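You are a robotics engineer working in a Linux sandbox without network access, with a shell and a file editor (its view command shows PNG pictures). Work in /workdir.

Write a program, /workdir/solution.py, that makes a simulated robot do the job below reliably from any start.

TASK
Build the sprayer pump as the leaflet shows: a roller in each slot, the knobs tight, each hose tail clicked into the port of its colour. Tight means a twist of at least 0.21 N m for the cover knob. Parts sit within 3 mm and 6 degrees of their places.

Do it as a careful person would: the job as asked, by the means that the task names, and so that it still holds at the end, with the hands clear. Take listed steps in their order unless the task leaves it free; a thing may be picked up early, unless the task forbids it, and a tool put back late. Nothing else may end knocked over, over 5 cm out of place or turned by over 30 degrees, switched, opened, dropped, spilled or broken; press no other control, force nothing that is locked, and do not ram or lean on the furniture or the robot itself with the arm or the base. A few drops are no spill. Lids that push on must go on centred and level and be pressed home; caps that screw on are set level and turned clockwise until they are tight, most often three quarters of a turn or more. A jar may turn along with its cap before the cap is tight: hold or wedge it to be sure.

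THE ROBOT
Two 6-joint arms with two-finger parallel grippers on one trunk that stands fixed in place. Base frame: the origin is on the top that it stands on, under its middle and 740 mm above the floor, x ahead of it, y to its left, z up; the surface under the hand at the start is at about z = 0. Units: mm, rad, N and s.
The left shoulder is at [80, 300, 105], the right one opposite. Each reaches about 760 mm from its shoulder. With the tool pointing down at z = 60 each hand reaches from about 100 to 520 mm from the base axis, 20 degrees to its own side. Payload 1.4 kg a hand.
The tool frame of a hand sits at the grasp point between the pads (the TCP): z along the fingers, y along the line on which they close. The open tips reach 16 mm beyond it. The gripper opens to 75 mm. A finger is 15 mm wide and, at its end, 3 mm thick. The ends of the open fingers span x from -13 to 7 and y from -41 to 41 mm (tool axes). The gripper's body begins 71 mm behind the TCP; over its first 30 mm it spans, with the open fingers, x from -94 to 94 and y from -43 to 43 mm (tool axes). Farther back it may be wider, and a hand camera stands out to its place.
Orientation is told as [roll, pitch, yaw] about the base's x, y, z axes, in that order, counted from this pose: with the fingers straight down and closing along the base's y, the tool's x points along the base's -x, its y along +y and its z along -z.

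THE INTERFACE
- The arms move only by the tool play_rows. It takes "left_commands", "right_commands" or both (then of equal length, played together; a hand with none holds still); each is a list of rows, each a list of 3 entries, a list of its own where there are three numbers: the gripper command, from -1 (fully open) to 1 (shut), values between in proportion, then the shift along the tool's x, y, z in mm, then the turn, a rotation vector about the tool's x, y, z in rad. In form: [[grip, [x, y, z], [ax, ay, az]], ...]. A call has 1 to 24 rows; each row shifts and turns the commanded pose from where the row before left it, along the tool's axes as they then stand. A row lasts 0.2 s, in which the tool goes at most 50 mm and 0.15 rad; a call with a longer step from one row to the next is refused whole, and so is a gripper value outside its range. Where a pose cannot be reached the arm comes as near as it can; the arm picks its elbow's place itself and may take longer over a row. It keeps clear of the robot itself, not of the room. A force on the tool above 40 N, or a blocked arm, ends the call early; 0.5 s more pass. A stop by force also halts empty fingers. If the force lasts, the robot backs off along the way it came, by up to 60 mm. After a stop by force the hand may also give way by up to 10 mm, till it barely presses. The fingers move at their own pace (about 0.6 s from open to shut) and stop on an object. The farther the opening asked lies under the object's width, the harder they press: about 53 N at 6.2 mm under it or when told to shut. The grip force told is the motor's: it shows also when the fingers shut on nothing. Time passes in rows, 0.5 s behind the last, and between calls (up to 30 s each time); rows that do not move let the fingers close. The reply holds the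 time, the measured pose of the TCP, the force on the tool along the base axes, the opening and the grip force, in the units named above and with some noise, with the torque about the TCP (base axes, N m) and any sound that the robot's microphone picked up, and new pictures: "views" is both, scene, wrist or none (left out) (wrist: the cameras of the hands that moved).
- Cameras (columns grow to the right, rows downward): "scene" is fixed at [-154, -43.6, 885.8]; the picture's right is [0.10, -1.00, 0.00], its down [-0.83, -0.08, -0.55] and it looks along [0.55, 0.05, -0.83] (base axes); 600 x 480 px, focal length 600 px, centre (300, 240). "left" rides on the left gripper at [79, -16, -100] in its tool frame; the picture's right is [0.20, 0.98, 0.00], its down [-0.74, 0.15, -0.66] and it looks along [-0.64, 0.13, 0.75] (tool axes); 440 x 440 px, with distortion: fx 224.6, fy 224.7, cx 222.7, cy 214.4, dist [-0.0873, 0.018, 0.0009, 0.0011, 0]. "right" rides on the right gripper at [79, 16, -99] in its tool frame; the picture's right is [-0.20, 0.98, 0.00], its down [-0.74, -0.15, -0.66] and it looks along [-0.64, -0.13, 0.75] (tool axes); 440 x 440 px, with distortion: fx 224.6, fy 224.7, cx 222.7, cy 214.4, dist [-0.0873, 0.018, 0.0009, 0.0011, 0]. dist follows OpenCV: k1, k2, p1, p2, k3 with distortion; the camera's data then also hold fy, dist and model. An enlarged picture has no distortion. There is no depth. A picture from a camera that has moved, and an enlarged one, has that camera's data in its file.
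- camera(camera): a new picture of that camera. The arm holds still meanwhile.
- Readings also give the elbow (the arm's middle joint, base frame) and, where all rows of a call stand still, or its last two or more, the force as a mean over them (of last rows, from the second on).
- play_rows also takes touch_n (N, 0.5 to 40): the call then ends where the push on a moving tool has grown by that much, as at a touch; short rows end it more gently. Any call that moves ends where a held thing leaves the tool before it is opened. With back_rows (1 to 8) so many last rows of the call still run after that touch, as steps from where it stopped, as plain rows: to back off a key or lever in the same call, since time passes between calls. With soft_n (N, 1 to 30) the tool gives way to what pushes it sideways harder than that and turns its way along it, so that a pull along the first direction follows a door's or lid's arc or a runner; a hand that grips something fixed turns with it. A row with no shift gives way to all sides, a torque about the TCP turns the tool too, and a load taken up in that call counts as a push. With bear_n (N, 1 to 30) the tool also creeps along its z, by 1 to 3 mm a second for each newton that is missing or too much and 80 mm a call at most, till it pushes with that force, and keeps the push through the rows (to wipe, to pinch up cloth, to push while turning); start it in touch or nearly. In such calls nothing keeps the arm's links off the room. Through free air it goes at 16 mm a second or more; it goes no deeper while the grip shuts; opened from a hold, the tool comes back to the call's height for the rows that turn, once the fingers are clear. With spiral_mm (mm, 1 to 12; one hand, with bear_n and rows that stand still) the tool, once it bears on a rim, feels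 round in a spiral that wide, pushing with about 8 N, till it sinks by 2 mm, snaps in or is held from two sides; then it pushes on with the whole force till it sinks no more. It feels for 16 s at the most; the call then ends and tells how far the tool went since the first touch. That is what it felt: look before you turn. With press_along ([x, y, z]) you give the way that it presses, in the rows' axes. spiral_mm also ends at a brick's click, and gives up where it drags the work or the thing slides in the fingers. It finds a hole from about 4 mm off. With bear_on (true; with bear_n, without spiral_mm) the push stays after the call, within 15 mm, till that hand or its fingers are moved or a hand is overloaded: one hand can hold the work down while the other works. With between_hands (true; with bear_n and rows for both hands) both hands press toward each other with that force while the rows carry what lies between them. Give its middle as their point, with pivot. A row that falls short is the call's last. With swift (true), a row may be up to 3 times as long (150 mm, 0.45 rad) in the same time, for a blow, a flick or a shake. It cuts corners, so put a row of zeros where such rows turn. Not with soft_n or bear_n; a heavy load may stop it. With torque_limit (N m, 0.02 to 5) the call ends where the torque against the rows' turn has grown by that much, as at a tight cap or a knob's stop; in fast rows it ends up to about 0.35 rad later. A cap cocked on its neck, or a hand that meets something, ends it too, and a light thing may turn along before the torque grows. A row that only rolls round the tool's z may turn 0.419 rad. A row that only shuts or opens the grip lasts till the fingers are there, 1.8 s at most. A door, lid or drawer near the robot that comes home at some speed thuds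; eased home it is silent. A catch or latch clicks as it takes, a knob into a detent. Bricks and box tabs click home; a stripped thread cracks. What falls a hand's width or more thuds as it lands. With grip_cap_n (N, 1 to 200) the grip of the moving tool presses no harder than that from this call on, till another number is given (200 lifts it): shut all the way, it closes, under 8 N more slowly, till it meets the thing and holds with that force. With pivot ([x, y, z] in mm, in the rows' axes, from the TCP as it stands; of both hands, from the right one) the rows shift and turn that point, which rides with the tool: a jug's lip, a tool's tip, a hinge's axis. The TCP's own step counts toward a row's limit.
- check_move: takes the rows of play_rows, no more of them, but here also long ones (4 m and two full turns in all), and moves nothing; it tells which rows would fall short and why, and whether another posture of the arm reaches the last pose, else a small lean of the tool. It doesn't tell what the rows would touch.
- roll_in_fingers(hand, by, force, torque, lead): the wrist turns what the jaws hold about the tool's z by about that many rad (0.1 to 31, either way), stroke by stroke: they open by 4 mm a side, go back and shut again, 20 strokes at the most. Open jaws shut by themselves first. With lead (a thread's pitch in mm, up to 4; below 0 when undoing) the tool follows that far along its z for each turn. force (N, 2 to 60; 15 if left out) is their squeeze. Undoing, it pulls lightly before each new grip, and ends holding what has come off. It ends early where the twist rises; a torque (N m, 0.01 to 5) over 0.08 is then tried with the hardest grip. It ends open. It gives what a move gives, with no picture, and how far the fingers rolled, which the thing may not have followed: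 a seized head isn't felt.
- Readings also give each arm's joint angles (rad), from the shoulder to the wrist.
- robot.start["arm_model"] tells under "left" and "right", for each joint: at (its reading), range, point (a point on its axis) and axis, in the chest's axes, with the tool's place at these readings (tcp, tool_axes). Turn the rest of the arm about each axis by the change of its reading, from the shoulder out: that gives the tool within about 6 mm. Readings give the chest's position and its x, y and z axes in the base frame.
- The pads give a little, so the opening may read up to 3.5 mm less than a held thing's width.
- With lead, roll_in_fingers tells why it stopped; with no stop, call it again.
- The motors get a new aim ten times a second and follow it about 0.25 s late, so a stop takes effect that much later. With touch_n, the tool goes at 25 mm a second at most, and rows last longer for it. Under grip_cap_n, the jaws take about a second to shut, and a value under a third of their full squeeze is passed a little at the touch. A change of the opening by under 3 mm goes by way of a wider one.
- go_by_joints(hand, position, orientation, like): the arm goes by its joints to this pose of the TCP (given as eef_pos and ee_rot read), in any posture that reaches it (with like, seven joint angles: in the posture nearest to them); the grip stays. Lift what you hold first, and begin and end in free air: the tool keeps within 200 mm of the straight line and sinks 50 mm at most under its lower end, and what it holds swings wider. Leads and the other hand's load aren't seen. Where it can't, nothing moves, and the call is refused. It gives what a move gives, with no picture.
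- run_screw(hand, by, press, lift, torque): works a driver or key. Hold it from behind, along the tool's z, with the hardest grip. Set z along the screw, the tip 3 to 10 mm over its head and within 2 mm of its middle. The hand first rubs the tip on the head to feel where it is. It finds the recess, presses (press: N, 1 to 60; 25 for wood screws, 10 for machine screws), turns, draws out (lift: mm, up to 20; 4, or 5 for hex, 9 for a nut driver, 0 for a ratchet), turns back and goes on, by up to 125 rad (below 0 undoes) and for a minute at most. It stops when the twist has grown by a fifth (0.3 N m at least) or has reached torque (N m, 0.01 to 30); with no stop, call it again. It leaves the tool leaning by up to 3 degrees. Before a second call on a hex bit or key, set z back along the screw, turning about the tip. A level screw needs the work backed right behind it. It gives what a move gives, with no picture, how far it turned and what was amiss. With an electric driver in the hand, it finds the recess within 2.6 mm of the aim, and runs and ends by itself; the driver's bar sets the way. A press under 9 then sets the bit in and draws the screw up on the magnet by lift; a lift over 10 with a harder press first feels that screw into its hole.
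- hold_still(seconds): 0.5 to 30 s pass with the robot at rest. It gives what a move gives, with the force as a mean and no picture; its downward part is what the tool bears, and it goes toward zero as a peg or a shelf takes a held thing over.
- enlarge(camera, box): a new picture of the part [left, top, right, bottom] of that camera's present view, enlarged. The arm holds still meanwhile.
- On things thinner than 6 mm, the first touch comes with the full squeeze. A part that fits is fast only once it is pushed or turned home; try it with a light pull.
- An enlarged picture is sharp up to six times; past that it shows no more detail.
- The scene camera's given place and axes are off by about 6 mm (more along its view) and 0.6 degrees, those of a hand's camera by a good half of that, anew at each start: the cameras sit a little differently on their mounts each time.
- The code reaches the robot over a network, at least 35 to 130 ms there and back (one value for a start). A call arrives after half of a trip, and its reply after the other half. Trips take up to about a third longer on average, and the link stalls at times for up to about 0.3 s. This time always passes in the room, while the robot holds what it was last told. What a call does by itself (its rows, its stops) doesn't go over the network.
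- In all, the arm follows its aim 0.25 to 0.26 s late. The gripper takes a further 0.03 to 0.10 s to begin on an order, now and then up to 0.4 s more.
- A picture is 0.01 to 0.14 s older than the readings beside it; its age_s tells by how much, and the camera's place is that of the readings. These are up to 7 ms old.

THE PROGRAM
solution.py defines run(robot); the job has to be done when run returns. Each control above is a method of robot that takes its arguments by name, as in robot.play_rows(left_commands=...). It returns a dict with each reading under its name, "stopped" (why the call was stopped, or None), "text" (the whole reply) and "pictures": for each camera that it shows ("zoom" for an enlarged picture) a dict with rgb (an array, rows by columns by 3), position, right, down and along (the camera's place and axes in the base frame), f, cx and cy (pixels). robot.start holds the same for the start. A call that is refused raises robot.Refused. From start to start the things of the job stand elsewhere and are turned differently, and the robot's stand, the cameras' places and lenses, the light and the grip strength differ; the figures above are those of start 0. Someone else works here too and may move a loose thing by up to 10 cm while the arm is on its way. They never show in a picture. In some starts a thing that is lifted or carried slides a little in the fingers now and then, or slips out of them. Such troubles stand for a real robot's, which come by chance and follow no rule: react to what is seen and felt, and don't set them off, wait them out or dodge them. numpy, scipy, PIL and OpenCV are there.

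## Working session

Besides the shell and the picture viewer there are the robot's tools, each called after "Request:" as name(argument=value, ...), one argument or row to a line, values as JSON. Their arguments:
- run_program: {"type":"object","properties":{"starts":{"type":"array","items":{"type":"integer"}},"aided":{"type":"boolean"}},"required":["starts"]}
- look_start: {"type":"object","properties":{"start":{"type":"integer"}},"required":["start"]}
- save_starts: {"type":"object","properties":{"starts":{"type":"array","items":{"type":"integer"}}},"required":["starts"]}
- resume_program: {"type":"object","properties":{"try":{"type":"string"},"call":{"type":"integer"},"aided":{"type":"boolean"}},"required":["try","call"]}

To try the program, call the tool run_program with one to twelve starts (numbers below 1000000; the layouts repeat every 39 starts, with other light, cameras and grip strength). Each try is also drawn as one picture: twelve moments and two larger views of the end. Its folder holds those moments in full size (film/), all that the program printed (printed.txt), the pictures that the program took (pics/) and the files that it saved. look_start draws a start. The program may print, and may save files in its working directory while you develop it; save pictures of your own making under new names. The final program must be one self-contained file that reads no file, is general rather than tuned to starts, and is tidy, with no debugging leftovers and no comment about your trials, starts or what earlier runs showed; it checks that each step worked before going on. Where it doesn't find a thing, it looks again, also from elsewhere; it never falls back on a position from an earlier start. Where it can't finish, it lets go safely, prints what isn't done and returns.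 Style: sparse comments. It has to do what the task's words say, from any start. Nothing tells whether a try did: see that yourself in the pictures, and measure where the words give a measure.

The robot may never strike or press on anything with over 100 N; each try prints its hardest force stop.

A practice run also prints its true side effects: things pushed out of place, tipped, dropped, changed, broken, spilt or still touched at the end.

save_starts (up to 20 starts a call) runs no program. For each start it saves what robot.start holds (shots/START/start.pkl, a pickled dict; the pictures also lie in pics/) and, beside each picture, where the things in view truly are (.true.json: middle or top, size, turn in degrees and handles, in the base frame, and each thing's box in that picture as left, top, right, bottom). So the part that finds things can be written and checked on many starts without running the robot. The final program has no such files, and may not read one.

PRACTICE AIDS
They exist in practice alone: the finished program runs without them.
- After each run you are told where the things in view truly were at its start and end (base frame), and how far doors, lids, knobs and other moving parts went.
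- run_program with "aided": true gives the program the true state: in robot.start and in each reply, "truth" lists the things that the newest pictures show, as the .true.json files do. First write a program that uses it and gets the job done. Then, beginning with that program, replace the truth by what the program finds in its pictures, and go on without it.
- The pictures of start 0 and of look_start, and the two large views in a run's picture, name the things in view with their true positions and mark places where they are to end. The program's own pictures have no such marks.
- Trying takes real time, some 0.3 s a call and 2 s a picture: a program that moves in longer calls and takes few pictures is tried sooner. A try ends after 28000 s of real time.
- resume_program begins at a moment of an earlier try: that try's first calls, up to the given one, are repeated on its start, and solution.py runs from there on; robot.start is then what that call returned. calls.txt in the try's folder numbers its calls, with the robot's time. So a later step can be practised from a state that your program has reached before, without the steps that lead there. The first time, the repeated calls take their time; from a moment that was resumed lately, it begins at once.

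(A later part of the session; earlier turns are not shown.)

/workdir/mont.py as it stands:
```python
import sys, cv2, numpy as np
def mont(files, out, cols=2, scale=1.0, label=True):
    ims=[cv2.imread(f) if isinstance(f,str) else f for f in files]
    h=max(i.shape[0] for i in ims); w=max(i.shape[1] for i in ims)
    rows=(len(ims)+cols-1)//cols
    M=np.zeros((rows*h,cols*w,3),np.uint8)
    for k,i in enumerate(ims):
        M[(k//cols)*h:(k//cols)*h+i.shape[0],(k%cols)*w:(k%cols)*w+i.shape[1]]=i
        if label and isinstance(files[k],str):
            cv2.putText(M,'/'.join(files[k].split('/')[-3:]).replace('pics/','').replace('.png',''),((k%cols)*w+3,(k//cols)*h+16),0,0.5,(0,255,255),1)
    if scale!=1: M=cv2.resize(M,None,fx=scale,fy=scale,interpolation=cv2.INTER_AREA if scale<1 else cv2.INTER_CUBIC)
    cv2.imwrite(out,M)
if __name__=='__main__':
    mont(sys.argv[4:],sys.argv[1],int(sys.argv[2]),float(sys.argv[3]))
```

```bash
cd /workdir && f=runs/024_start1/dbg.txt; sed -n '/CHECKPOINT survey/,$p' $f | grep -v " tip " | cut -c1-170 | sed 's/ s0 [-0-9.]*//' | awk '!/foot/ || /[a-z]{4,} [a-z]+/ || ($7<66)' | head -120
```

```text
CHECKPOINT survey call 49
PLAN green hose tail (8.47 -109.19 72.00 yaw 59.9 lean 0.00 0.00) -> (-86.00 0.00 97.30 yaw 60.0 lean 0.00 0.00) tilt 0.18 swing 0.12 -0.06 room 13.7 cpu 2.2
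  fit v25 tail (9.62 -109.29 72.80 yaw 60.3 lean -0.62 1.31) d [0.06 -0.28 0.80 | -1.19 0.83 0.43] share 0.88 n 67
  fit v25 tail (9.62 -109.31 72.83 yaw 60.3 lean -0.62 1.29) d [0.00 -0.30 0.83 | -1.14 0.87 -5.24] share 0.91 n 69
  fit v26 tail (9.89 -109.26 73.36 yaw 60.2 lean -0.64 1.38) d [-0.09 0.26 0.53 | -1.24 0.88 -0.09] share 0.89 n 68
  fit v26 tail (9.86 -109.21 73.29 yaw 59.9 lean -0.64 1.43) d [0.23 -0.13 0.45 | -1.31 0.86 5.27] share 0.89 n 68
  fit v27 tail (9.56 -108.86 73.12 yaw 60.1 lean -0.95 2.00) d [0.64 0.74 -0.24 | -1.82 1.26 -0.17] share 0.88 n 67
  fit v27 tail (9.58 -108.89 73.15 yaw 60.0 lean -0.93 1.98) d [0.12 0.46 -0.21 | -1.86 1.16 5.48] share 0.88 n 67
  60  115.6 n3  foot   8.1 -103.0  34.7 lag  -1.4   3.9  -2.5 |   0.9   0.2   0.2 F  -0.6  -0.7  -3.4 Tz -0.05 w 14.4 56.5  
  fit v28 tail (8.08 -104.18 92.69 yaw 60.5 lean -0.98 0.49) d [-0.18 0.15 -0.03 | -1.77 0.82 0.23] share 0.81 n 35
  hold (tool frame) top [ -5.12   0.14 -10.99] foot [ 7.44 -0.42 45.63] vs plan [0.04 0.24 0.47 | -1.93 1.16 -0.15]
  fit v29 tail (-87.74 1.31 127.06 yaw 60.5 lean 0.15 0.84) d [0.42 0.86 -0.03 | -0.23 0.21 -0.06] share 0.79 n 34
  hold (tool frame) top [ -5.33   0.24 -10.75] foot [ 7.65 -0.37 45.78] vs plan [0.15 0.50 0.27 | -2.29 1.42 -0.23]
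  fit v30 pump (-0.25 -0.42 0.01 yaw 0.0 lean -0.04 0.20) d [-0.25 -0.42 0.01 | -0.20 -0.04 0.01] share 0.88 n 185
  ERR tail ahead -0.04 aside -0.20 z 0.13
  67  122.3 n1  foot -87.3  -0.7  64.2 lag  -0.9   0.4  -2.6 |  -1.0   0.0   0.5 F  -1.4   5.3   2.7 Tz 0.02 w 14.4 55.7  
  68  123.1 n1  foot -86.6   0.7  62.8 lag  -0.1   1.7  -1.9 |  -0.8   0.2   0.3 F  -2.8   6.9   2.5 Tz 0.03 w 14.4 56.1  
  69  124.0 n1  foot -85.1  -1.6  58.3 lag   1.3  -0.4  -4.3 |  -1.1   0.1   0.2 F  -3.9   9.6   2.5 Tz 0.02 w 14.4 55.9  
  70  124.8 n1  foot -84.9  -0.5  58.2 lag   1.5   0.6  -4.4 |  -1.0   0.2   0.2 F  -0.9   1.3  -0.7 Tz 0.03 w 14.4 56.0  
  71  125.6 n1  foot -85.6   0.3  59.1 lag   0.8   1.2  -3.6 |  -0.8   0.2   0.2 F   0.7  -4.1  -2.2 Tz 0.03 w 14.4 56.1  
  72  126.5 n1  foot -85.6   0.2  59.2 lag   0.9   1.2  -3.5 |  -0.8   0.2   0.3 F  -2.8   5.7   1.0 Tz 0.02 w 14.4 56.1  
  73  127.3 n1  foot -85.9   0.0  59.4 lag   0.6   0.9  -3.2 |  -0.7   0.3   0.2 F  -2.9  10.6   1.5 Tz 0.08 w 14.4 56.0  
  74  128.2 n1  foot -85.8  -0.6  57.9 lag   0.6   0.5  -2.4 |  -0.9   0.2   0.2 F  -2.0   7.2   2.7 Tz 0.04 w 14.4 56.1  
  75  129.0 n1  foot -86.8  -0.2  56.3 lag  -0.3   0.7  -1.8 |  -0.8   0.2   0.1 F  -2.3   6.7   3.0 Tz 0.04 w 14.4 56.0  
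  76  130.1 n1  foot -86.2  -0.5  53.3 lag   0.2   0.5  -2.9 |  -0.9   0.1   0.2 F  -1.6   4.5   1.3 Tz 0.05 w 14.4 55.7  
  77  130.9 n1  foot -86.1  -1.0  49.8 lag   0.3   0.0  -3.9 |  -0.9   0.1   0.2 F  -3.3   9.5   2.1 Tz 0.02 w 14.4 55.6  
  78  131.7 n1  foot -86.2  -0.4  48.3 lag   0.1   0.6  -3.2 |  -0.9   0.1   0.2 F  -2.2   6.7   3.2 Tz 0.00 w 14.4 55.9  
  79  132.6 n1  foot -86.1  -0.3  47.5 lag   0.3   0.8  -2.1 |  -0.9   0.1   0.2 F  -1.7   4.3   2.5 Tz 0.02 w 14.4 56.0  
  80  133.4 n1  foot -86.0  -0.6  44.6 lag   0.3   0.4  -2.8 |  -0.9   0.1   0.1 F  -2.0   6.3   1.9 Tz 0.01 w 14.4 55.8  
  81  134.4 n1  foot -85.7  -0.3  42.5 lag   0.6   0.7  -2.7 |  -0.9   0.1   0.1 F  -1.9   5.2   3.2 Tz 0.03 w 14.5 56.0  
  82  135.2 n1  foot -85.9  -0.4  40.5 lag   0.4   0.5  -2.7 |  -0.8  -0.1   0.2 F  -0.7   5.7   3.9 Tz 0.03 w 14.5 55.8  heard: snap 
  83  136.1 n1  foot -86.5  -0.6  40.4 lag  -0.2   0.3  -1.0 |  -0.8  -0.1   0.3 F  -2.0   5.6   6.2 Tz -0.02 w 14.5 56.4  
  84  136.9 n1  foot -86.4  -0.6  40.1 lag  -0.2   0.3  -0.1 |  -0.8  -0.1   0.1 F  -1.5   7.9  10.0 Tz 0.00 w 14.5 55.9  
  85  137.8 n1  foot -86.3  -0.5  40.0 lag  -0.2   0.4   0.1 |  -0.8  -0.1   0.1 F  -2.6   7.4   8.7 Tz 0.00 w 14.5 56.2  
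0.7317909097829656
   T green hose tail [-85.6  -1.2  69. ] yaw 0.0 tilt 1 [40.0, 98.0]
  87  138.7 n1  foot -86.1  -0.2  39.4 lag   0.2   0.5   2.0 |  -0.5   0.1   0.1 F  -1.7   6.5  11.5 Tz -0.02 w 14.5 55.9  
  88  139.6 n1  foot -86.4  -0.3  38.9 lag  -0.1   0.4   3.9 |  -0.4   0.1   0.2 F  -1.2   4.4  15.1 Tz 0.03 w 14.5 56.5  
  89  140.4 n1  foot -86.3  -0.2  38.5 lag  -0.0   0.3   4.9 |  -0.2   0.1   0.0 F   0.6   1.0  17.3 Tz -0.07 w 14.5 56.5  
  90  141.2 n1  foot -86.3  -0.1  38.4 lag   0.1   0.2   5.7 |  -0.1   0.1   0.0 F  -0.1   4.5  18.5 Tz -0.03 w 14.5 56.4  
  91  142.1 n1  foot -86.3  -0.1  38.2 lag   0.1   0.2   6.2 |  -0.0   0.1   0.0 F   0.8   2.9  20.2 Tz 0.03 w 14.5 55.4  
force 15 -1.0102821788434397
   T green hose tail [-86.3  -0.5  69. ] yaw 0.0 tilt 1 [40.0, 98.0]
  93  143.0 n1  foot -85.9   0.1  37.8 lag   0.5   0.4   7.6 |   0.1   0.2   0.1 F  -0.1   1.6  21.0 Tz -0.04 w 14.5 56.2  
  94  143.8 n1  foot -86.1   0.1  37.6 lag   0.4   0.2   9.3 |   0.3   0.2  -0.1 F   0.4   1.5  22.3 Tz 0.01 w 14.5 56.2  
  95  144.7 n1  foot -86.4  -0.1  37.3 lag   0.1  -0.1  10.3 |   0.3   0.3   0.0 F   0.5  -0.4  23.2 Tz -0.02 w 14.5 55.7  
  96  145.5 n1  foot -86.0  -0.1  36.8 lag   0.5  -0.0  11.1 |   0.3   0.2  -0.1 F   0.4  -0.5  25.4 Tz -0.06 w 14.5 55.2  
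  97  146.3 n1  foot -86.0  -1.4  35.5 lag   0.5  -1.3  10.3 |   0.3   0.2   0.0 F   0.4  -0.1  26.0 Tz -0.04 w 14.5 55.4  
force 22 -3.7851842963061273
   T green hose tail [-86.3  -0.5  69. ] yaw 0.0 tilt 1 [40.0, 98.0]
force 30 -3.7851842963061273
   T green hose tail [-86.3  -0.5  69. ] yaw 0.0 tilt 1 [40.0, 98.0]
  fit v31 tail (-85.75 -0.88 94.10 yaw 60.0 lean 0.15 0.02) d [0.52 0.24 0.64 | -0.09 0.07 -0.00] share 0.21 n 9
  hold (tool frame) top [ -5.97   0.24 -11.04] foot [ 7.08 -0.38 45.47] vs plan [0.56 0.90 0.67 | -2.34 1.46 -0.24]
 101  147.6 n1  foot -86.2   2.0  39.6 lag  -0.3   2.7   3.5 |   0.2  -0.1  -0.1 F   2.5  -8.2   6.6 Tz -0.05 w 14.5 56.0  
 102  148.5 n1  foot -86.4   1.8  39.8 lag  -0.7   2.6   1.7 |   0.1  -0.2  -0.2 F   2.5  -7.2   5.3 Tz -0.03 w 14.5 55.7  
 103  149.3 n1  foot -86.4   1.9  40.2 lag  -0.7   2.7   0.1 |   0.1  -0.2  -0.2 F   2.4  -9.9   3.0 Tz -0.02 w 14.5 56.3  
 104  150.1 n1  foot -86.8   1.9  40.6 lag  -1.1   2.7  -1.5 |   0.1  -0.2  -0.1 F   2.9  -9.4  -2.0 Tz -0.01 w 14.5 55.9  
 105  150.9 n1  foot -86.3   1.9  40.8 lag  -0.7   2.9  -3.3 |  -0.1  -0.3  -0.2 F   4.1 -10.8  -4.7 Tz -0.03 w 14.5 56.1  
   T green hose tail [-86.3  -0.5  69. ] yaw 0.0 tilt 0 [40.0, 98.0]
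 107  151.9 n1  foot -86.1   1.7  40.3 lag   0.1   0.1  -0.4 |  -0.4  -0.1  -0.0 F   4.0 -10.3  -0.4 Tz -0.03 w 14.5 55.6  
 108  153.3 n3  foot -86.8   2.8  39.7 lag  -0.5   1.0  -1.1 |  -0.2  -0.1  -0.0 F   0.0  -0.2   3.0 Tz 0.00 w 24.5 0.0  
   T green hose tail [-86.3  -0.5  69. ] yaw 0.0 tilt 0 [40.0, 98.0]
PLAN red hose tail (68.90 -108.68 72.00 yaw 0.2 lean 0.00 0.00) -> (86.00 0.00 97.30 yaw 0.0 lean 0.00 0.00) tilt 0.12 swing -0.06 -0.04 room 14.0 cpu 1.4
  fit v32 tail (69.79 -109.71 73.25 yaw -0.5 lean 0.15 1.14) d [0.02 -0.15 1.25 | -1.14 0.14 -0.76] share 1.00 n 68
  fit v32 tail (69.79 -109.70 73.24 yaw -0.5 lean 0.13 1.14) d [0.04 -0.14 1.24 | -1.15 0.07 4.96] share 1.00 n 68
  fit v33 tail (70.33 -108.79 73.32 yaw -0.2 lean 0.03 1.41) d [-0.00 0.38 0.08 | -1.41 0.02 0.32] share 0.97 n 66
  fit v33 tail (70.32 -108.80 73.33 yaw -0.2 lean -0.02 1.40) d [0.03 0.37 0.09 | -1.40 0.04 -5.44] share 0.97 n 66
  fit v34 tail (70.29 -108.10 72.62 yaw 0.3 lean -0.19 1.85) d [-0.04 1.21 -0.71 | -1.85 -0.19 0.55] share 0.99 n 67
  fit v34 tail (70.29 -108.11 72.62 yaw 0.2 lean -0.24 1.85) d [0.08 1.20 -0.70 | -1.86 -0.15 -5.29] share 0.97 n 66
 119  166.5 n3  foot  70.3 -101.4  33.7 lag  -0.1   5.0  -2.8 |   0.4  -0.0  -0.0 F   0.1   0.9  -3.3 Tz -0.03 w 14.4 56.2  
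  fit v35 tail (70.44 -102.27 90.75 yaw -0.4 lean 0.02 -0.02) d [0.13 -0.28 -0.97 | -0.59 0.03 -0.77] share 0.59 n 23
  hold (tool frame) top [-3.24  0.39 -9.59] foot [ 3.85  0.09 47.97] vs plan [-0.37 0.20 -1.20 | -0.18 -0.27 0.03]
  fit v36 tail (84.15 -1.76 129.67 yaw 0.2 lean -0.13 0.60) d [-0.15 -0.03 -0.45 | -0.39 0.01 0.29] share 0.59 n 23
  hold (tool frame) top [-3.55  0.48 -9.21] foot [ 3.91  0.1  48.31] vs plan [-0.41 0.57 -1.55 | -0.56 -0.31 0.35]
  fit v37 pump (-1.25 -0.59 -0.05 yaw 0.2 lean 0.03 0.02) d [-1.00 -0.17 -0.06 | 0.18 0.08 0.22] share 0.92 n 209
  ERR tail ahead 2.86 aside -0.73 z -1.23
 126  173.1 n1  foot  85.3  -1.0  65.7 lag   0.3  -0.5   1.0 |  -0.3  -0.3  -0.2 F   0.4   5.1   2.6 Tz -0.01 w 14.4 55.7  
 127  173.9 n1  foot  85.1  -1.2  62.5 lag   0.1  -0.7  -0.1 |  -0.4  -0.3  -0.2 F   0.9  -0.5   0.2 Tz 0.00 w 14.4 56.0  
 128  174.7 n1  foot  85.2   0.9  61.8 lag   0.2   1.2   1.7 |  -0.1  -0.3  -0.2 F   0.2  -1.7   3.1 Tz -0.02 w 14.4 55.3  
 129  175.6 n1  foot  85.4   1.2  60.8 lag   0.4   1.5   2.7 |  -0.1  -0.3  -0.2 F   0.3  -0.0   2.5 Tz -0.01 w 14.4 56.4  
 130  176.4 n1  foot  85.6   1.2  60.5 lag   0.6   1.5   2.4 |  -0.1  -0.3  -0.2 F  -0.1   0.4   2.8 Tz -0.01 w 14.4 55.8  
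 131  177.2 n1  foot  85.3  -0.1  58.7 lag   0.3   0.4   0.6 |  -0.3  -0.3  -0.2 F   1.0   5.9   2.4 Tz 0.02 w 14.4 56.1  
 132  178.1 n1  foot  84.8  -0.2  55.9 lag  -0.1   0.3  -0.1 |  -0.4  -0.1  -0.2 F   1.0   5.9   2.4 Tz -0.02 w 14.4 55.9  
 133  178.9 n1  foot  85.1  -0.2  54.8 lag   0.1   0.1   1.0 |  -0.1  -0.3  -0.3 F   1.5   7.9   7.6 Tz -0.03 w 14.4 55.7  
 134  179.7 n1  foot  84.9  -0.1  54.6 lag  -0.1   0.2   1.7 |  -0.1  -0.3  -0.1 F   0.5  -0.1   3.0 Tz 0.01 w 14.4 56.0  
 135  180.5 n1  foot  85.0  -0.3  54.2 lag   0.0  -0.1   3.3 |   0.0  -0.3  -0.2 F   0.2   7.1  11.1 Tz -0.02 w 14.4 56.1  
 136  181.4 n1  foot  85.0  -0.3  54.2 lag   0.0  -0.1   3.3 |   0.0  -0.3  -0.2 F   0.6   6.3  10.2 Tz 0.00 w 14.4 56.3  
 137  182.2 n1  foot  85.0  -0.3  54.2 lag   0.0  -0.1   3.6 |   0.0  -0.3  -0.2 F   1.0   6.4  10.5 Tz -0.02 w 14.4 56.2  
15.014047026509935
   T red hose tail [84.9 -3.3 85. ] yaw 0.0 tilt 0 [56.0, 114.0]
 139  183.2 n1  foot  84.9  -0.4  53.7 lag  -0.2  -0.3   5.6 |   0.1  -0.3  -0.0 F   1.5   5.5  13.4 Tz -0.07 w 14.4 55.9  
 140  184.0 n1  foot  84.7  -0.4  53.5 lag  -0.2  -0.3   7.2 |   0.2  -0.2  -0.1 F   1.5   5.0  14.8 Tz -0.05 w 14.4 56.2  
 141  184.8 n1  foot  85.1   2.4  48.2 lag   0.1   2.4   3.5 |   0.2  -0.3  -0.0 F   1.2  -1.2   2.1 Tz -0.05 w 14.4 56.4  
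 142  185.7 n1  foot  84.6   2.3  42.5 lag  -0.6   2.3   0.3 |   0.3  -0.4   0.1 F   1.4   6.4   3.4 Tz -0.01 w 14.4 56.1  
 143  186.5 n1  foot  84.9   2.4  40.2 lag  -0.2   2.1   0.4 |   0.6  -0.4  -0.0 F   2.4   8.5   5.6 Tz -0.02 w 14.4 55.8  
 144  187.3 n1  foot  84.5   2.5  38.8 lag  -0.6   2.0   1.5 |   0.9  -0.4   0.0 F   1.5   9.3   8.9 Tz -0.05 w 14.4 56.1  heard: snap 
 145  188.2 n1  foot  85.0   2.9  38.5 lag  -0.3   1.8   3.7 |   1.6  -0.6  -0.1 F   1.0   7.1  12.4 Tz -0.05 w 14.4 56.0  
 146  189.2 n1  foot  85.1   3.0  38.1 lag  -0.1   1.5   5.4 |   2.0  -0.6  -0.1 F   0.6   3.1  12.0 Tz -0.05 w 14.4 56.5  
 147  190.1 n1  foot  84.9   3.1  37.8 lag  -0.3   1.4   7.3 |   2.3  -0.5  -0.1 F   1.3   6.2  16.4 Tz -0.10 w 14.4 55.5  
 148  190.9 n1  foot  84.8   3.1  37.2 lag  -0.3   1.3   7.9 |   2.4  -0.5   0.0 F   0.7   5.9  17.7 Tz -0.10 w 14.4 55.8  
 149  191.8 n1  foot  85.6   2.6  37.1 lag   0.4   0.8   8.7 |   2.5  -0.6  -0.0 F   0.2  -1.5  14.4 Tz -0.03 w 14.4 55.7  
 150  192.6 n1  foot  85.8   2.1  36.5 lag   0.6   0.1   9.7 |   2.7  -0.6  -0.1 F   0.4   5.1  20.6 Tz -0.01 w 14.4 56.1  
 151  193.5 n1  foot  85.8   2.2  36.7 lag   0.6   0.1   9.9 |   2.9  -0.6  -0.2 F   0.5   4.6  19.1 Tz -0.04 w 14.4 56.1  
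force 15 -2.5098667747785655
   T red hose tail [85.6 -1.2 69. ] yaw 0.0 tilt 1 [40.0, 98.0]
 153  194.5 n1  foot  85.7   3.0  37.0 lag   0.4   0.8  11.7 |   2.9  -0.6  -0.1 F   0.3  -0.8  18.6 Tz -0.06 w 14.4 55.8  
 154  195.3 n1  foot  85.3   3.0  36.9 lag  -0.1   0.6  13.4 |   3.2  -0.7  -0.0 F   0.9   4.2  20.2 Tz -0.03 w 14.4 55.9  
 155  196.2 n1  foot  85.4   3.2  37.0 lag  -0.0   0.2  15.2 |   3.8  -0.7  -0.0 F   1.2   4.1  19.9 Tz -0.06 w 14.4 56.5  
force 22 -2.171271982846065
   T red hose tail [86.3 -0.5 69. ] yaw 0.0 tilt 0 [40.0, 98.0]
 157  197.2 n1  foot  85.4   3.2  37.0 lag   0.0   0.3  17.0 |   3.8  -0.7  -0.0 F   1.1   5.1  19.9 Tz -0.09 w 14.4 56.0  
 158  198.0 n1  foot  85.4   2.7  36.1 lag   0.0  -0.3  17.9 |   3.8  -0.7  -0.0 F   2.2   4.9  20.9 Tz -0.05 w 14.4 56.3  
force 30 -3.0680302496739813
   T red hose tail [86.3 -0.5 69. ] yaw 0.0 tilt 0 [40.0, 98.0]
  fit v38 tail (84.58 -1.11 94.83 yaw -0.5 lean -0.52 -4.13) d [-0.14 0.07 0.83 | 0.36 0.17 -0.68] share 0.42 n 16
  hold (tool frame) top [-3.61  0.52 -9.8 ] foot [ 3.52  0.27 47.76] vs plan [-0.45 0.56 -0.96 | -0.21 -0.22 -0.39]
 161  199.2 n1  foot  84.9   5.4  40.8 lag  -0.5   0.2   3.5 |   2.6  -0.3   0.0 F   1.5  13.5  -2.3 Tz -0.09 w 14.4 56.0  
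 162  200.0 n1  foot  84.5   5.7  41.2 lag  -0.9   0.4   1.9 |   2.7  -0.3   0.1 F   0.6  10.5  -7.5 Tz -0.10 w 14.5 56.0  
 163  200.9 n1  foot  84.7   5.6  45.8 lag  -0.6   0.0   4.4 |   3.0  -0.3   0.1 F  -0.4   3.8  -4.3 Tz -0.08 w 14.5 56.3  heard: pop 
```

```bash
cd /workdir && python3 mont.py tmp/m.png 3 1 runs/024_start1/v/027.jpg runs/024_start1/v/028.jpg runs/024_start1/v/029.jpg runs/024_start1/v/034.jpg runs/024_start1/v/035.jpg runs/024_start1/v/036.jpg; cat dev/m_small.py | head -60
```

```text
import sys,json; sys.path.insert(0,'/workdir/dev'); sys.path.insert(0,'/workdir')
from vis0 import *; from mont import mont
def load(f):
    p=json.load(open(f+'.json')); p['rgb']=cv2.imread(f+'.png')[...,::-1].copy(); return p
def knob(p,cam):
    e=E(cam); H=p['H']
    a=(np.arange(72)+.5)/72*2*np.pi; r=p['R']+p['A']*np.cos(6*a)+p['A2']*np.cos(12*a); dr=-6*p['A']*np.sin(6*a)-12*p['A2']*np.sin(12*a)
    u=np.stack([np.cos(a),np.sin(a),0*a],1); v=np.stack([-np.sin(a),np.cos(a),0*a],1); X=u*r[:,None]; Tn=u*dr[:,None]+v*r[:,None]; Tn/=np.linalg.norm(Tn,axis=1)[:,None]; O=np.stack([Tn[:,1],-Tn[:,0],0*a],1)
    d=cam[:2]/np.linalg.norm(cam[:2])
    e.add('top',X+[0,0,p['Ht']],Tn,O,'-lum',.3,(O[:,:2]@d<-.1)&(u[:,:2]@d<0))
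    e.add('bot',X+[0,0,p['Hb']],Tn,O,'-lum',.3,(O[:,:2]@d>.2)&(u[:,:2]@d>0.4))
    e.circle('ro',(0,0,H),p['ro'],'warm',.3,30)
    e.circle('ri',(0,0,p['Hi']),p['ri'],'-lum',.3,30,1,-.3)
    return e.done()
def bearing(p,cam):
    e=E(cam); H=p['H']
    e.circle('ro',(0,0,H),p['ro'],'red',.25,50); e.circle('ri',(0,0,H),p['ri'],'-red',.25,40)
    e.circle('out',(0,0,p['Ho']),p['R'],'-warm',.15,50,-1,0.1)
    e.circle('in',(0,0,p['Hi']),p['r'],'-lum',.3,30,1,0.3)
    e.circle('bot',(0,0,p['Hb']),p['R'],None,.2,50,1,0.2)
    e.sides('side',(0,0),p['R'],18,30,None,.2,8)
    return e.done()
def tail(c):
  def m(p,cam):
    e=E(cam)
    for k in range(6):
        a=np.pi/2+k*np.pi/3; A=p['R']*np.array([np.cos(a),np.sin(a),0]); B=p['R']*np.array([np.cos(a+np.pi/3),np.sin(a+np.pi/3),0]); o=(A+B)/np.linalg.norm(A+B)
        front=(cam-A)@o>0; z=p['Hb'] if front else p['Ht']; A,B=A+.1*(B-A)+[0,0,z],B+.1*(A-B)+[0,0,z]
        X=A+(B-A)*((np.arange(8)+.5)/8)[:,None]; d=X-cam; t=((-cam[:2])*d[:,:2]).sum(1)/(d[:,:2]**2).sum(1); Q=cam+d*t[:,None]
        e.line('hb' if front else 'ht',A,B,o,c,.25,8,(t>1)|(np.hypot(Q[:,0],Q[:,1])>10.5)|front)
    e.circle('top',(0,0,p['T']),p['rt'],c,.25,40,-1,0.2)
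    e.circle('in',(0,0,p['Ti']),p['ri'],'-lum',.15,30,1,0)
    e.sides('barb',(0,0),p['rb'],60,66,c,.25,6)
    return e.done()
  return m
def roller(p,cam):
    e=E(cam)
    e.circle('top',(0,0,p['T']),p['rt'],'-warm',.1,30,-1,0.1)
    e.sides('side',(0,0),p['r'],28,42,'-warm',.1,10)
    return e.done()
def do(pics,P0,model,par,free,rad=12):
    TP=TT(rv([0,0,np.radians(-135)]),[*P0,0]); Ts=[]
    for p in pics:
        CW=np.linalg.inv(campose(p)); s,P=coarse(p,CW,TP,model,par,rad,.5,[0],1)[0]; Ts.append(CW@P)
    Ts,par=bundle(pics,Ts,model,par,[],[15,10,10],prior=10,verbose=0)
    Ts,par=bundle(pics,Ts,model,par,free,[15,10,10,8,6,6,4,4,3,3],prior=3)
    for p,T in zip(pics,Ts):
        P=campose(p)@T; print('  ',P[:3,3].round(1),np.degrees(lg(P[:3,:3]@TP[:3,:3].T)).round(2))
    return [show(p,T,model,par,1) for p,T in zip(pics,Ts)]
if __name__=='__main__':
    log=[e for e in pickle.load(open('/workdir/runs/005_start0/log.pkl','rb')) if e['tag']=='knob']
    ims=do([e['pic'] for e in log],(202,-4),knob,dict(H=38,Hi=38,Ht=37,Hb=24,R=14,A=1.5,A2=0,ro=5.6,ri=4.2),['Hi','Ht','Hb','A','A2','ro','ri'])
    L=lambda *n:[load(f'/workdir/runs/004_start0/pics/{k:03d}_zoom') for k in n]
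    ims+=do(L(65,69,72,76),(329,166),bearing,dict(H=34,Ho=33.3,Hi=33.5,Hb=14.5,ro=13.5,ri=10.7,R=16,r=8.3),['Ho','Hi','Hb','ro','ri','r'])
    for c,P in(('green',(279,117)),('red',(237,74))):
        ims+=do(L(49,53,56,60),P,tail(c),dict(R=13.86,Hb=32,Ht=40,T=72,Ti=72,rt=7.7,ri=5,rb=9),['Hb','Ht','Ti','rt','ri','rb'])
    mont(ims,'/workdir/tmp/a.png',4)
```

View /workdir/tmp/m.png

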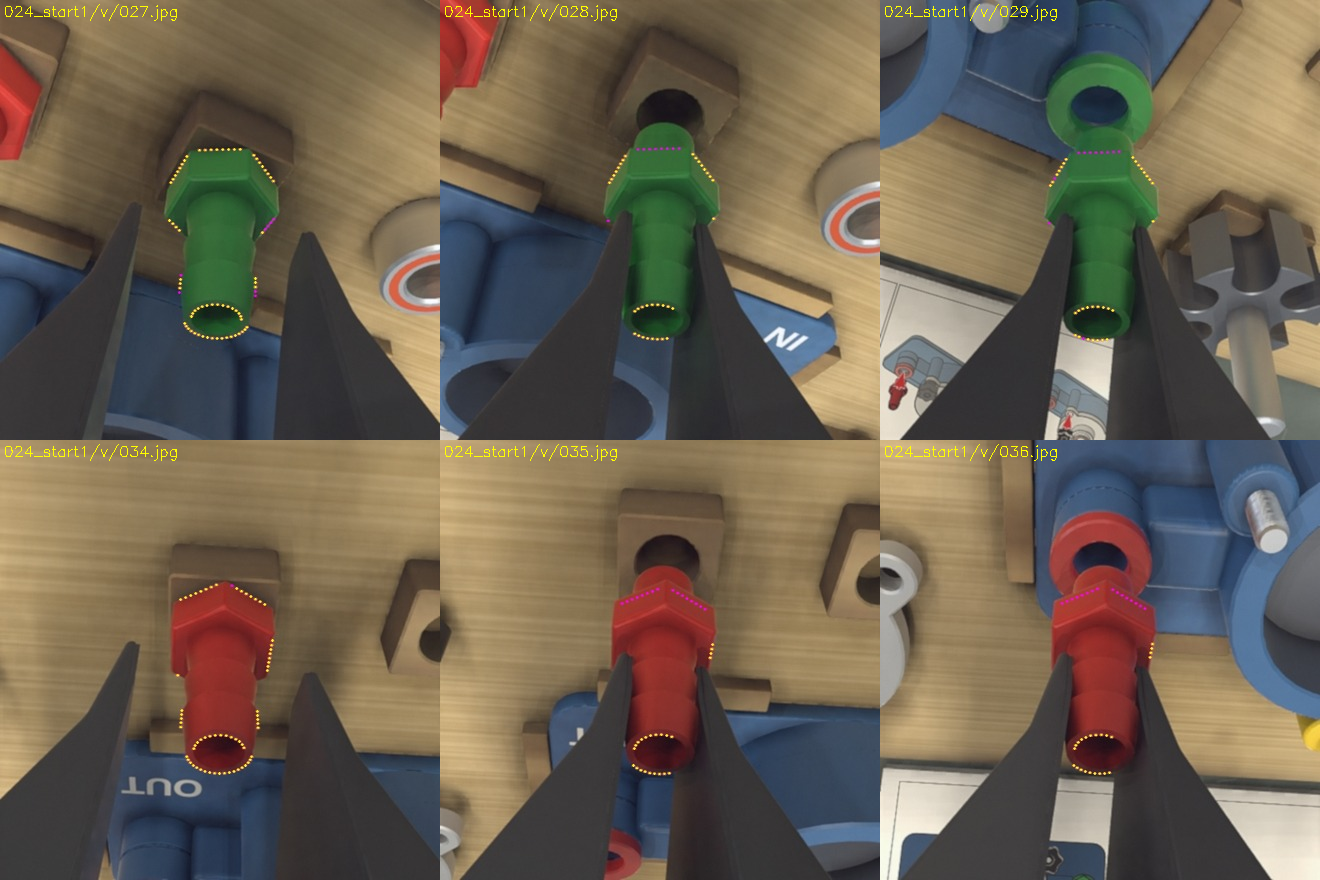

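```bash
cd /workdir && cat src/a_geom.py src/b_shapes.py
```

```text
"""Builds the sprayer pump with the left arm, guided by its hand camera.

All poses are 4x4 matrices in the pump's frame: z up, x from the green port to
the red one, y from the bore towards the yellow post. Lengths are in mm.
"""
from collections import namedtuple
from functools import partial

import cv2
import numpy as np
from numpy.linalg import inv, norm
from scipy.optimize import least_squares
from scipy.spatial.transform import Rotation

PI = np.pi
UP = np.array([0.0, 0.0, 1.0])
DOWNWARD = np.diag([-1.0, 1.0, -1.0])


class Failure(Exception):
    pass


# ---------------------------------------------------------------- geometry

def rot(vector):
    return cv2.Rodrigues(np.array(vector, float))[0]


def frame(place=(0, 0, 0), turn=(0, 0, 0)):
    pose = np.eye(4)
    pose[:3, :3] = turn if np.ndim(turn) == 2 else rot(turn)
    pose[:3, 3] = place
    return pose


def upright(place, yaw=0.0):
    return frame(place, UP * yaw)


def raised(pose, height):
    return frame(UP * height) @ pose


def moved(pose, points):
    return np.asarray(points, float) @ pose[:3, :3].T + pose[:3, 3]


def turn_of(pose):
    return Rotation.from_matrix(pose[:3, :3]).as_rotvec()


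def twist_of(pose):
    return np.r_[pose[:3, 3], turn_of(pose)]


def yaw_of(pose):
    return np.arctan2(pose[1, 0], pose[0, 0])


def lean_of(pose):
    return np.arccos(np.clip(pose[2, 2], -1, 1))


def wrap(angle, period=2 * PI):
    return (angle + period / 2) % period - period / 2


def heading(angle):
    return np.stack([np.cos(angle), np.sin(angle), 0 * angle], -1)


def hand_pose(place, yaw, tilt):
    """Fingers down, leaning forward by `tilt`, with the camera trailing."""
    return frame(place, rot(UP * yaw) @ rot([0, -tilt, 0]) @ DOWNWARD)


def distance_to_post(points, eye, post):
    """How near the sight lines from `points` pass an upright cylinder's axis."""
    x, y, _, low, high = post
    rays, start = eye - points, points[:, :2] - (x, y)
    rise = np.maximum(rays[:, 2], 1e-6)
    first, last = np.maximum((low - points[:, 2]) / rise, 0), (high - points[:, 2]) / rise
    nearest = -(start * rays[:, :2]).sum(1) / ((rays[:, :2] ** 2).sum(1) + 1e-9)
    gap = norm(start + rays[:, :2] * np.clip(nearest, first, last)[:, None], axis=1)
    return np.where(last > first, gap, np.inf)


# ---------------------------------------------------------------- shapes

# Weights on log(r, g, b) that are higher inside an edge than outside it.
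HUES = dict(any=(0, 0, 0), blue=(-1, 0, 1), warm=(1, 0, -1), red=(1, -1, 0), unred=(-1, 1, 0),
            green=(-.5, 1, -.5), ungreen=(.5, -1, .5), yellow=(.5, .5, -1),
            pale=(0, 0, 1), light=(.33, .34, .33), dark=(-.33, -.34, -.33))
NEAR, FAR = 1, -1

FLOOR, PORT, RIM, EAR, STUD, BOSS = 34.6, 56.6, 66.2, 76.3, 85.0, 91.2
AXLE = np.array([0.0, -5.0, 0.0])
STUDS = 55 * heading(np.radians([90, 210, 330]))
PORTS = dict(green=np.array([-86.0, 0, 0]), red=np.array([86.0, 0, 0]))


class Outline:
    """The edges of a thing that show from `eye`, in the thing's own frame."""

    def __init__(self, eye):
        self.eye = eye
        self.rows = np.zeros((0, 13))

    def facing(self, points, out):
        sight = (self.eye - points)[..., :2]
        return (sight * out[..., :2]).sum(-1) / (norm(sight, axis=-1) + 1e-9)

    def add(self, points, along, out, hue, contrast, side=0, beyond=0.0):
        rows = np.zeros((len(points), 13))
        rows[:, :3], rows[:, 3:6], rows[:, 6:9], rows[:, 9:] = points, along, out, (*HUES[hue], contrast)
        if side:
            rows = rows[self.facing(points, rows[:, 6:9]) * side > beyond]
        self.rows = np.vstack([self.rows, rows])

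    def ring(self, centre, z, radius, count, *look, span=(0, 2 * PI)):
        angles = span[0] + (np.arange(count) + .5) / count * (span[1] - span[0])
        out = heading(angles)
        self.add(np.r_[centre[:2], z] + radius * out, np.cross(UP, out), out, *look)

    def line(self, start, end, out, count, *look):
        start, step = np.array(start, float), np.subtract(end, start)
        self.add(start + np.outer((np.arange(count) + .5) / count, step), step / norm(step), out, *look)

    def flanks(self, centre, low, high, radius, count, *look):
        sight = self.eye[:2] - centre[:2]
        spread = np.arccos(min(1, radius / norm(sight)))
        for out in heading(np.arctan2(sight[1], sight[0]) + np.array([-spread, spread])):
            foot = np.r_[centre[:2], 0] + radius * out
            self.line(foot + low * UP, foot + high * UP, out, count, *look)

    def include(self, shape, place):
        part = Outline(self.eye - place)
        shape(part)
        part.rows[:, :3] += place
        self.rows = np.vstack([self.rows, part.rows])

    def hide(self, post):
        self.rows = self.rows[distance_to_post(self.rows[:, :3], self.eye, post) > post[2]]


MID = np.zeros(3)


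def base_shape(o):
    for hue, port in PORTS.items():
        o.ring(port, 56.44, 14.88, 40, hue, .25, FAR)
        o.ring(port, 56.76, 8.44, 30, 'un' + hue, .25, NEAR)
    for x in (-1, 1):
        o.line((109.1 * x, -30, 22), (109.1 * x, 30, 22), (x, 0, 0), 10, 'blue', .3)
        for y in (-1, 1):
            o.line((55 * x, 49.1 * y, 22), (92 * x, 49.1 * y, 22), (0, y, 0), 6, 'blue', .3)
    o.flanks(STUDS[0], 35, 60, 9.5, 8, 'yellow', .2)


def stud_shape(o):
    o.flanks(MID, -8, -2.5, 4, 5, 'any', .5)
    o.ring(MID, -.14, 3.18, 14, 'any', .5, FAR, .2)


def pump_shape(o):
    base_shape(o)
    o.hide((0, 0, 49, 22, RIM))
    o.ring(MID, 66.0, 37.86, 90, 'warm', .2)
    o.ring(MID, 66.4, 47.7, 60, 'blue', .3, FAR, .1)
    for stud in STUDS:
        o.include(stud_shape, stud + STUD * UP)


def closed_pump_shape(o):
    base_shape(o)
    o.hide((0, 0, 49, 22, EAR))
    for stud in STUDS:
        o.hide((*stud[:2], 11, 62, EAR))
    o.include(cover_shape, AXLE + BOSS * UP)
    for stud in STUDS:
        o.include(stud_shape, stud + STUD * UP)


def empty_pump_shape(o):
    pump_shape(o)
    o.ring(AXLE, FLOOR, 8.56, 30, 'dark', .15)


def rotor_shape(o):
    top, foot, radius, slot = -51.6, -81.9, 32.5, 8.5
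    reach, gap = np.sqrt(radius ** 2 - slot ** 2), np.arcsin(slot / radius) + .04
    for angle in np.arange(6) * PI / 3:
        out, across = heading(angle), heading(angle + PI / 2)
        vane = (angle + gap, angle + PI / 3 - gap)
        o.ring(MID, top, radius, 8, 'any', .3, FAR, span=vane)
        o.ring(MID, foot, radius, 8, 'any', .3, NEAR, .1, span=vane)
        o.ring(24 * out, top, slot, 12, 'any', .3, NEAR, span=(angle + PI / 2, angle + 1.5 * PI))
        for side in (-across, across):
            corner = reach * out + slot * side
            o.line(24 * out + slot * side + top * UP, corner - out + top * UP, -side, 4, 'any', .3, FAR)
            o.line(corner + (foot + 2) * UP, corner + (top - 2) * UP, corner / radius, 6, 'any', .3, NEAR)
    o.hide((0, 0, 9.5, top, 2))
    o.flanks(MID, -48, -3, 8, 14, 'any', .3)
    o.ring(MID, -1, 7.7, 24, 'any', .3, FAR, .1)


def seated_rotor_shape(o):
    top, radius, slot = -51.6, 32.5, 8.5
    reach, gap = np.sqrt(radius ** 2 - slot ** 2), np.arcsin(slot / radius) + .04
    for angle in np.arange(6) * PI / 3:
        out, across = heading(angle), heading(angle + PI / 2)
        o.ring(MID, top, radius, 8, 'light', .1, FAR, span=(angle + gap, angle + PI / 3 - gap))
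        o.ring(24 * out, top, slot, 12, 'dark', .1, NEAR, span=(angle + PI / 2, angle + 1.5 * PI))
        for side in (-across, across):
            start = 24 * out + slot * side + top * UP
            o.line(start, start + (reach - 25) * out, -side, 6, 'light', .1, FAR, -.3)
    o.hide((0, 0, 9.5, top, 2))
    o.flanks(MID, -46, -3, 8, 10, 'any', .3)


def cover_shape(o):
    top, foot = -14.9, -22.95
    for stud, angle in zip(STUDS - AXLE, np.radians([90, 210, 330])):
        edge, ear = (angle + .27, angle + 2 * PI / 3 - .27), (angle - PI / 2, angle + PI / 2)
        o.ring(-AXLE, top, 47.9, 22, 'any', .3, FAR, span=edge)
        o.ring(-AXLE, foot, 47.9, 22, 'any', .3, NEAR, .1, span=edge)
        o.ring(stud, top, 9.9, 14, 'any', .3, FAR, span=ear)
        o.ring(stud, foot, 9.9, 14, 'any', .3, NEAR, .1, span=ear)
        o.ring(stud, top, 4.72, 16, 'any', .3, NEAR)
    for x in (-1, 1):
        o.line((0, 49.85, top), (10 * x, 31.7, top), (.88 * x, .48, 0), 14, 'yellow', .3)
    o.hide((0, 0, 24.5, top, 0))
    o.ring(MID, 0, 22.9, 44, 'any', .2, FAR)
    o.ring(MID, -.1, 16.3, 60, 'dark', .15)


def bearing_shape(o):
    o.ring(MID, 0, 13.44, 50, 'red', .25)
    o.ring(MID, 0, 10.72, 40, 'unred', .25)
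    o.ring(MID, -1.08, 16, 30, 'any', .2, FAR, .1)
    o.ring(MID, -18.8, 16, 30, 'any', .2, NEAR, .2)


def knob_shape(o):
    angles = (np.arange(72) + .5) * PI / 36
    radial, radius = heading(angles), (14.53 + 1.54 * np.cos(6 * angles))[:, None]
    along = np.cross(UP, radial) * radius - 9.2 * np.sin(6 * angles)[:, None] * radial
    along /= norm(along, axis=1)[:, None]
    out, facing = np.cross(along, UP), o.facing(radial, radial)
    for z, shown, side in ((-1.45, facing < 0, FAR), (-13.1, facing > .4, NEAR)):
        o.add((radius * radial + z * UP)[shown], along[shown], out[shown], 'dark', .2, side, .15)
    o.ring(MID, 0, 5.6, 30, 'warm', .3)
    o.ring(MID, .08, 4.4, 30, 'dark', .3, NEAR, -.3)


def tail_shape(o, hue):
    for out in heading(np.arange(6) * PI / 3):
        start, end = 12 * out - 5.5 * np.cross(UP, out), 12 * out + 5.5 * np.cross(UP, out)
        o.line(start - 31 * UP, end - 31 * UP, out, 8, hue, .25, FAR, .1)
        o.line(start - 40.5 * UP, end - 40.5 * UP, out, 8, hue, .25, NEAR, .2)
    o.hide((0, 0, 9.5, -31, 0))
    o.ring(MID, 0, 6.86, 40, hue, .25, FAR, .2)
    o.ring(MID, -.5, 5.3, 30, 'dark', .15, NEAR)
    o.flanks(MID, -12, -6, 8.3, 5, hue, .25)


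def roller_shape(o):
    o.ring(MID, -.8, 7.9, 36, 'light', .1, FAR, .1)
    o.flanks(MID, -18, -3, 8.1, 10, 'light', .1)


def whole_roller_shape(o):
    o.ring(MID, -.8, 7.9, 36, 'any', .3, FAR, .1)
    o.flanks(MID, -29, -3, 8.1, 18, 'any', .3)
    o.ring(MID, -30.3, 7.9, 36, 'any', .3, NEAR, .1)


def finger_shape(o, width):
    for s in (-1, 1):
        def at(x, thickness, z):
            return x, s * (width / 2 + thickness), z
        o.line(at(6, .5, 16), at(6, 1.5, 16), (.8, 0, .6), 4, 'any', .3)
        o.line(at(4.87, 2.79, 13), at(4.86, 5.85, -4), (0, s, 0), 14, 'any', .3)
        o.line(at(5.15, 9.07, -18), at(5.18, 16.22, -35), (0, s, 0), 10, 'any', .3)
        if s * o.eye[1] < width / 2 - 8:
            o.line(at(4, .08, 13.5), at(-2, .08, 13.5), (0, -s, 0), 6, 'any', .3)
            o.line(at(-7.69, -.18, 12), at(-32.8, .98, -15), (0, -s, 0), 14, 'any', .3)


def hand_hulls(width):
    """Convex pieces of the fingers and the gripper's body, in the tool frame."""
    cuts = ((15, -4, 3), (-12, -28, 7.5), (-55, -62, 25))
    hulls = [[(x, s * (width / 2 + t), z) for z, back, thick in cuts[i:i + 2] for x in (5.5, back) for t in (0, thick)]
             for s in (-1, 1) for i in (0, 1)]
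    hulls.append([(x, y, z) for x in (-90, 12) for y in (-60, 60) for z in (-52, -100)])
    return [np.array(hull, float) for hull in hulls]
```

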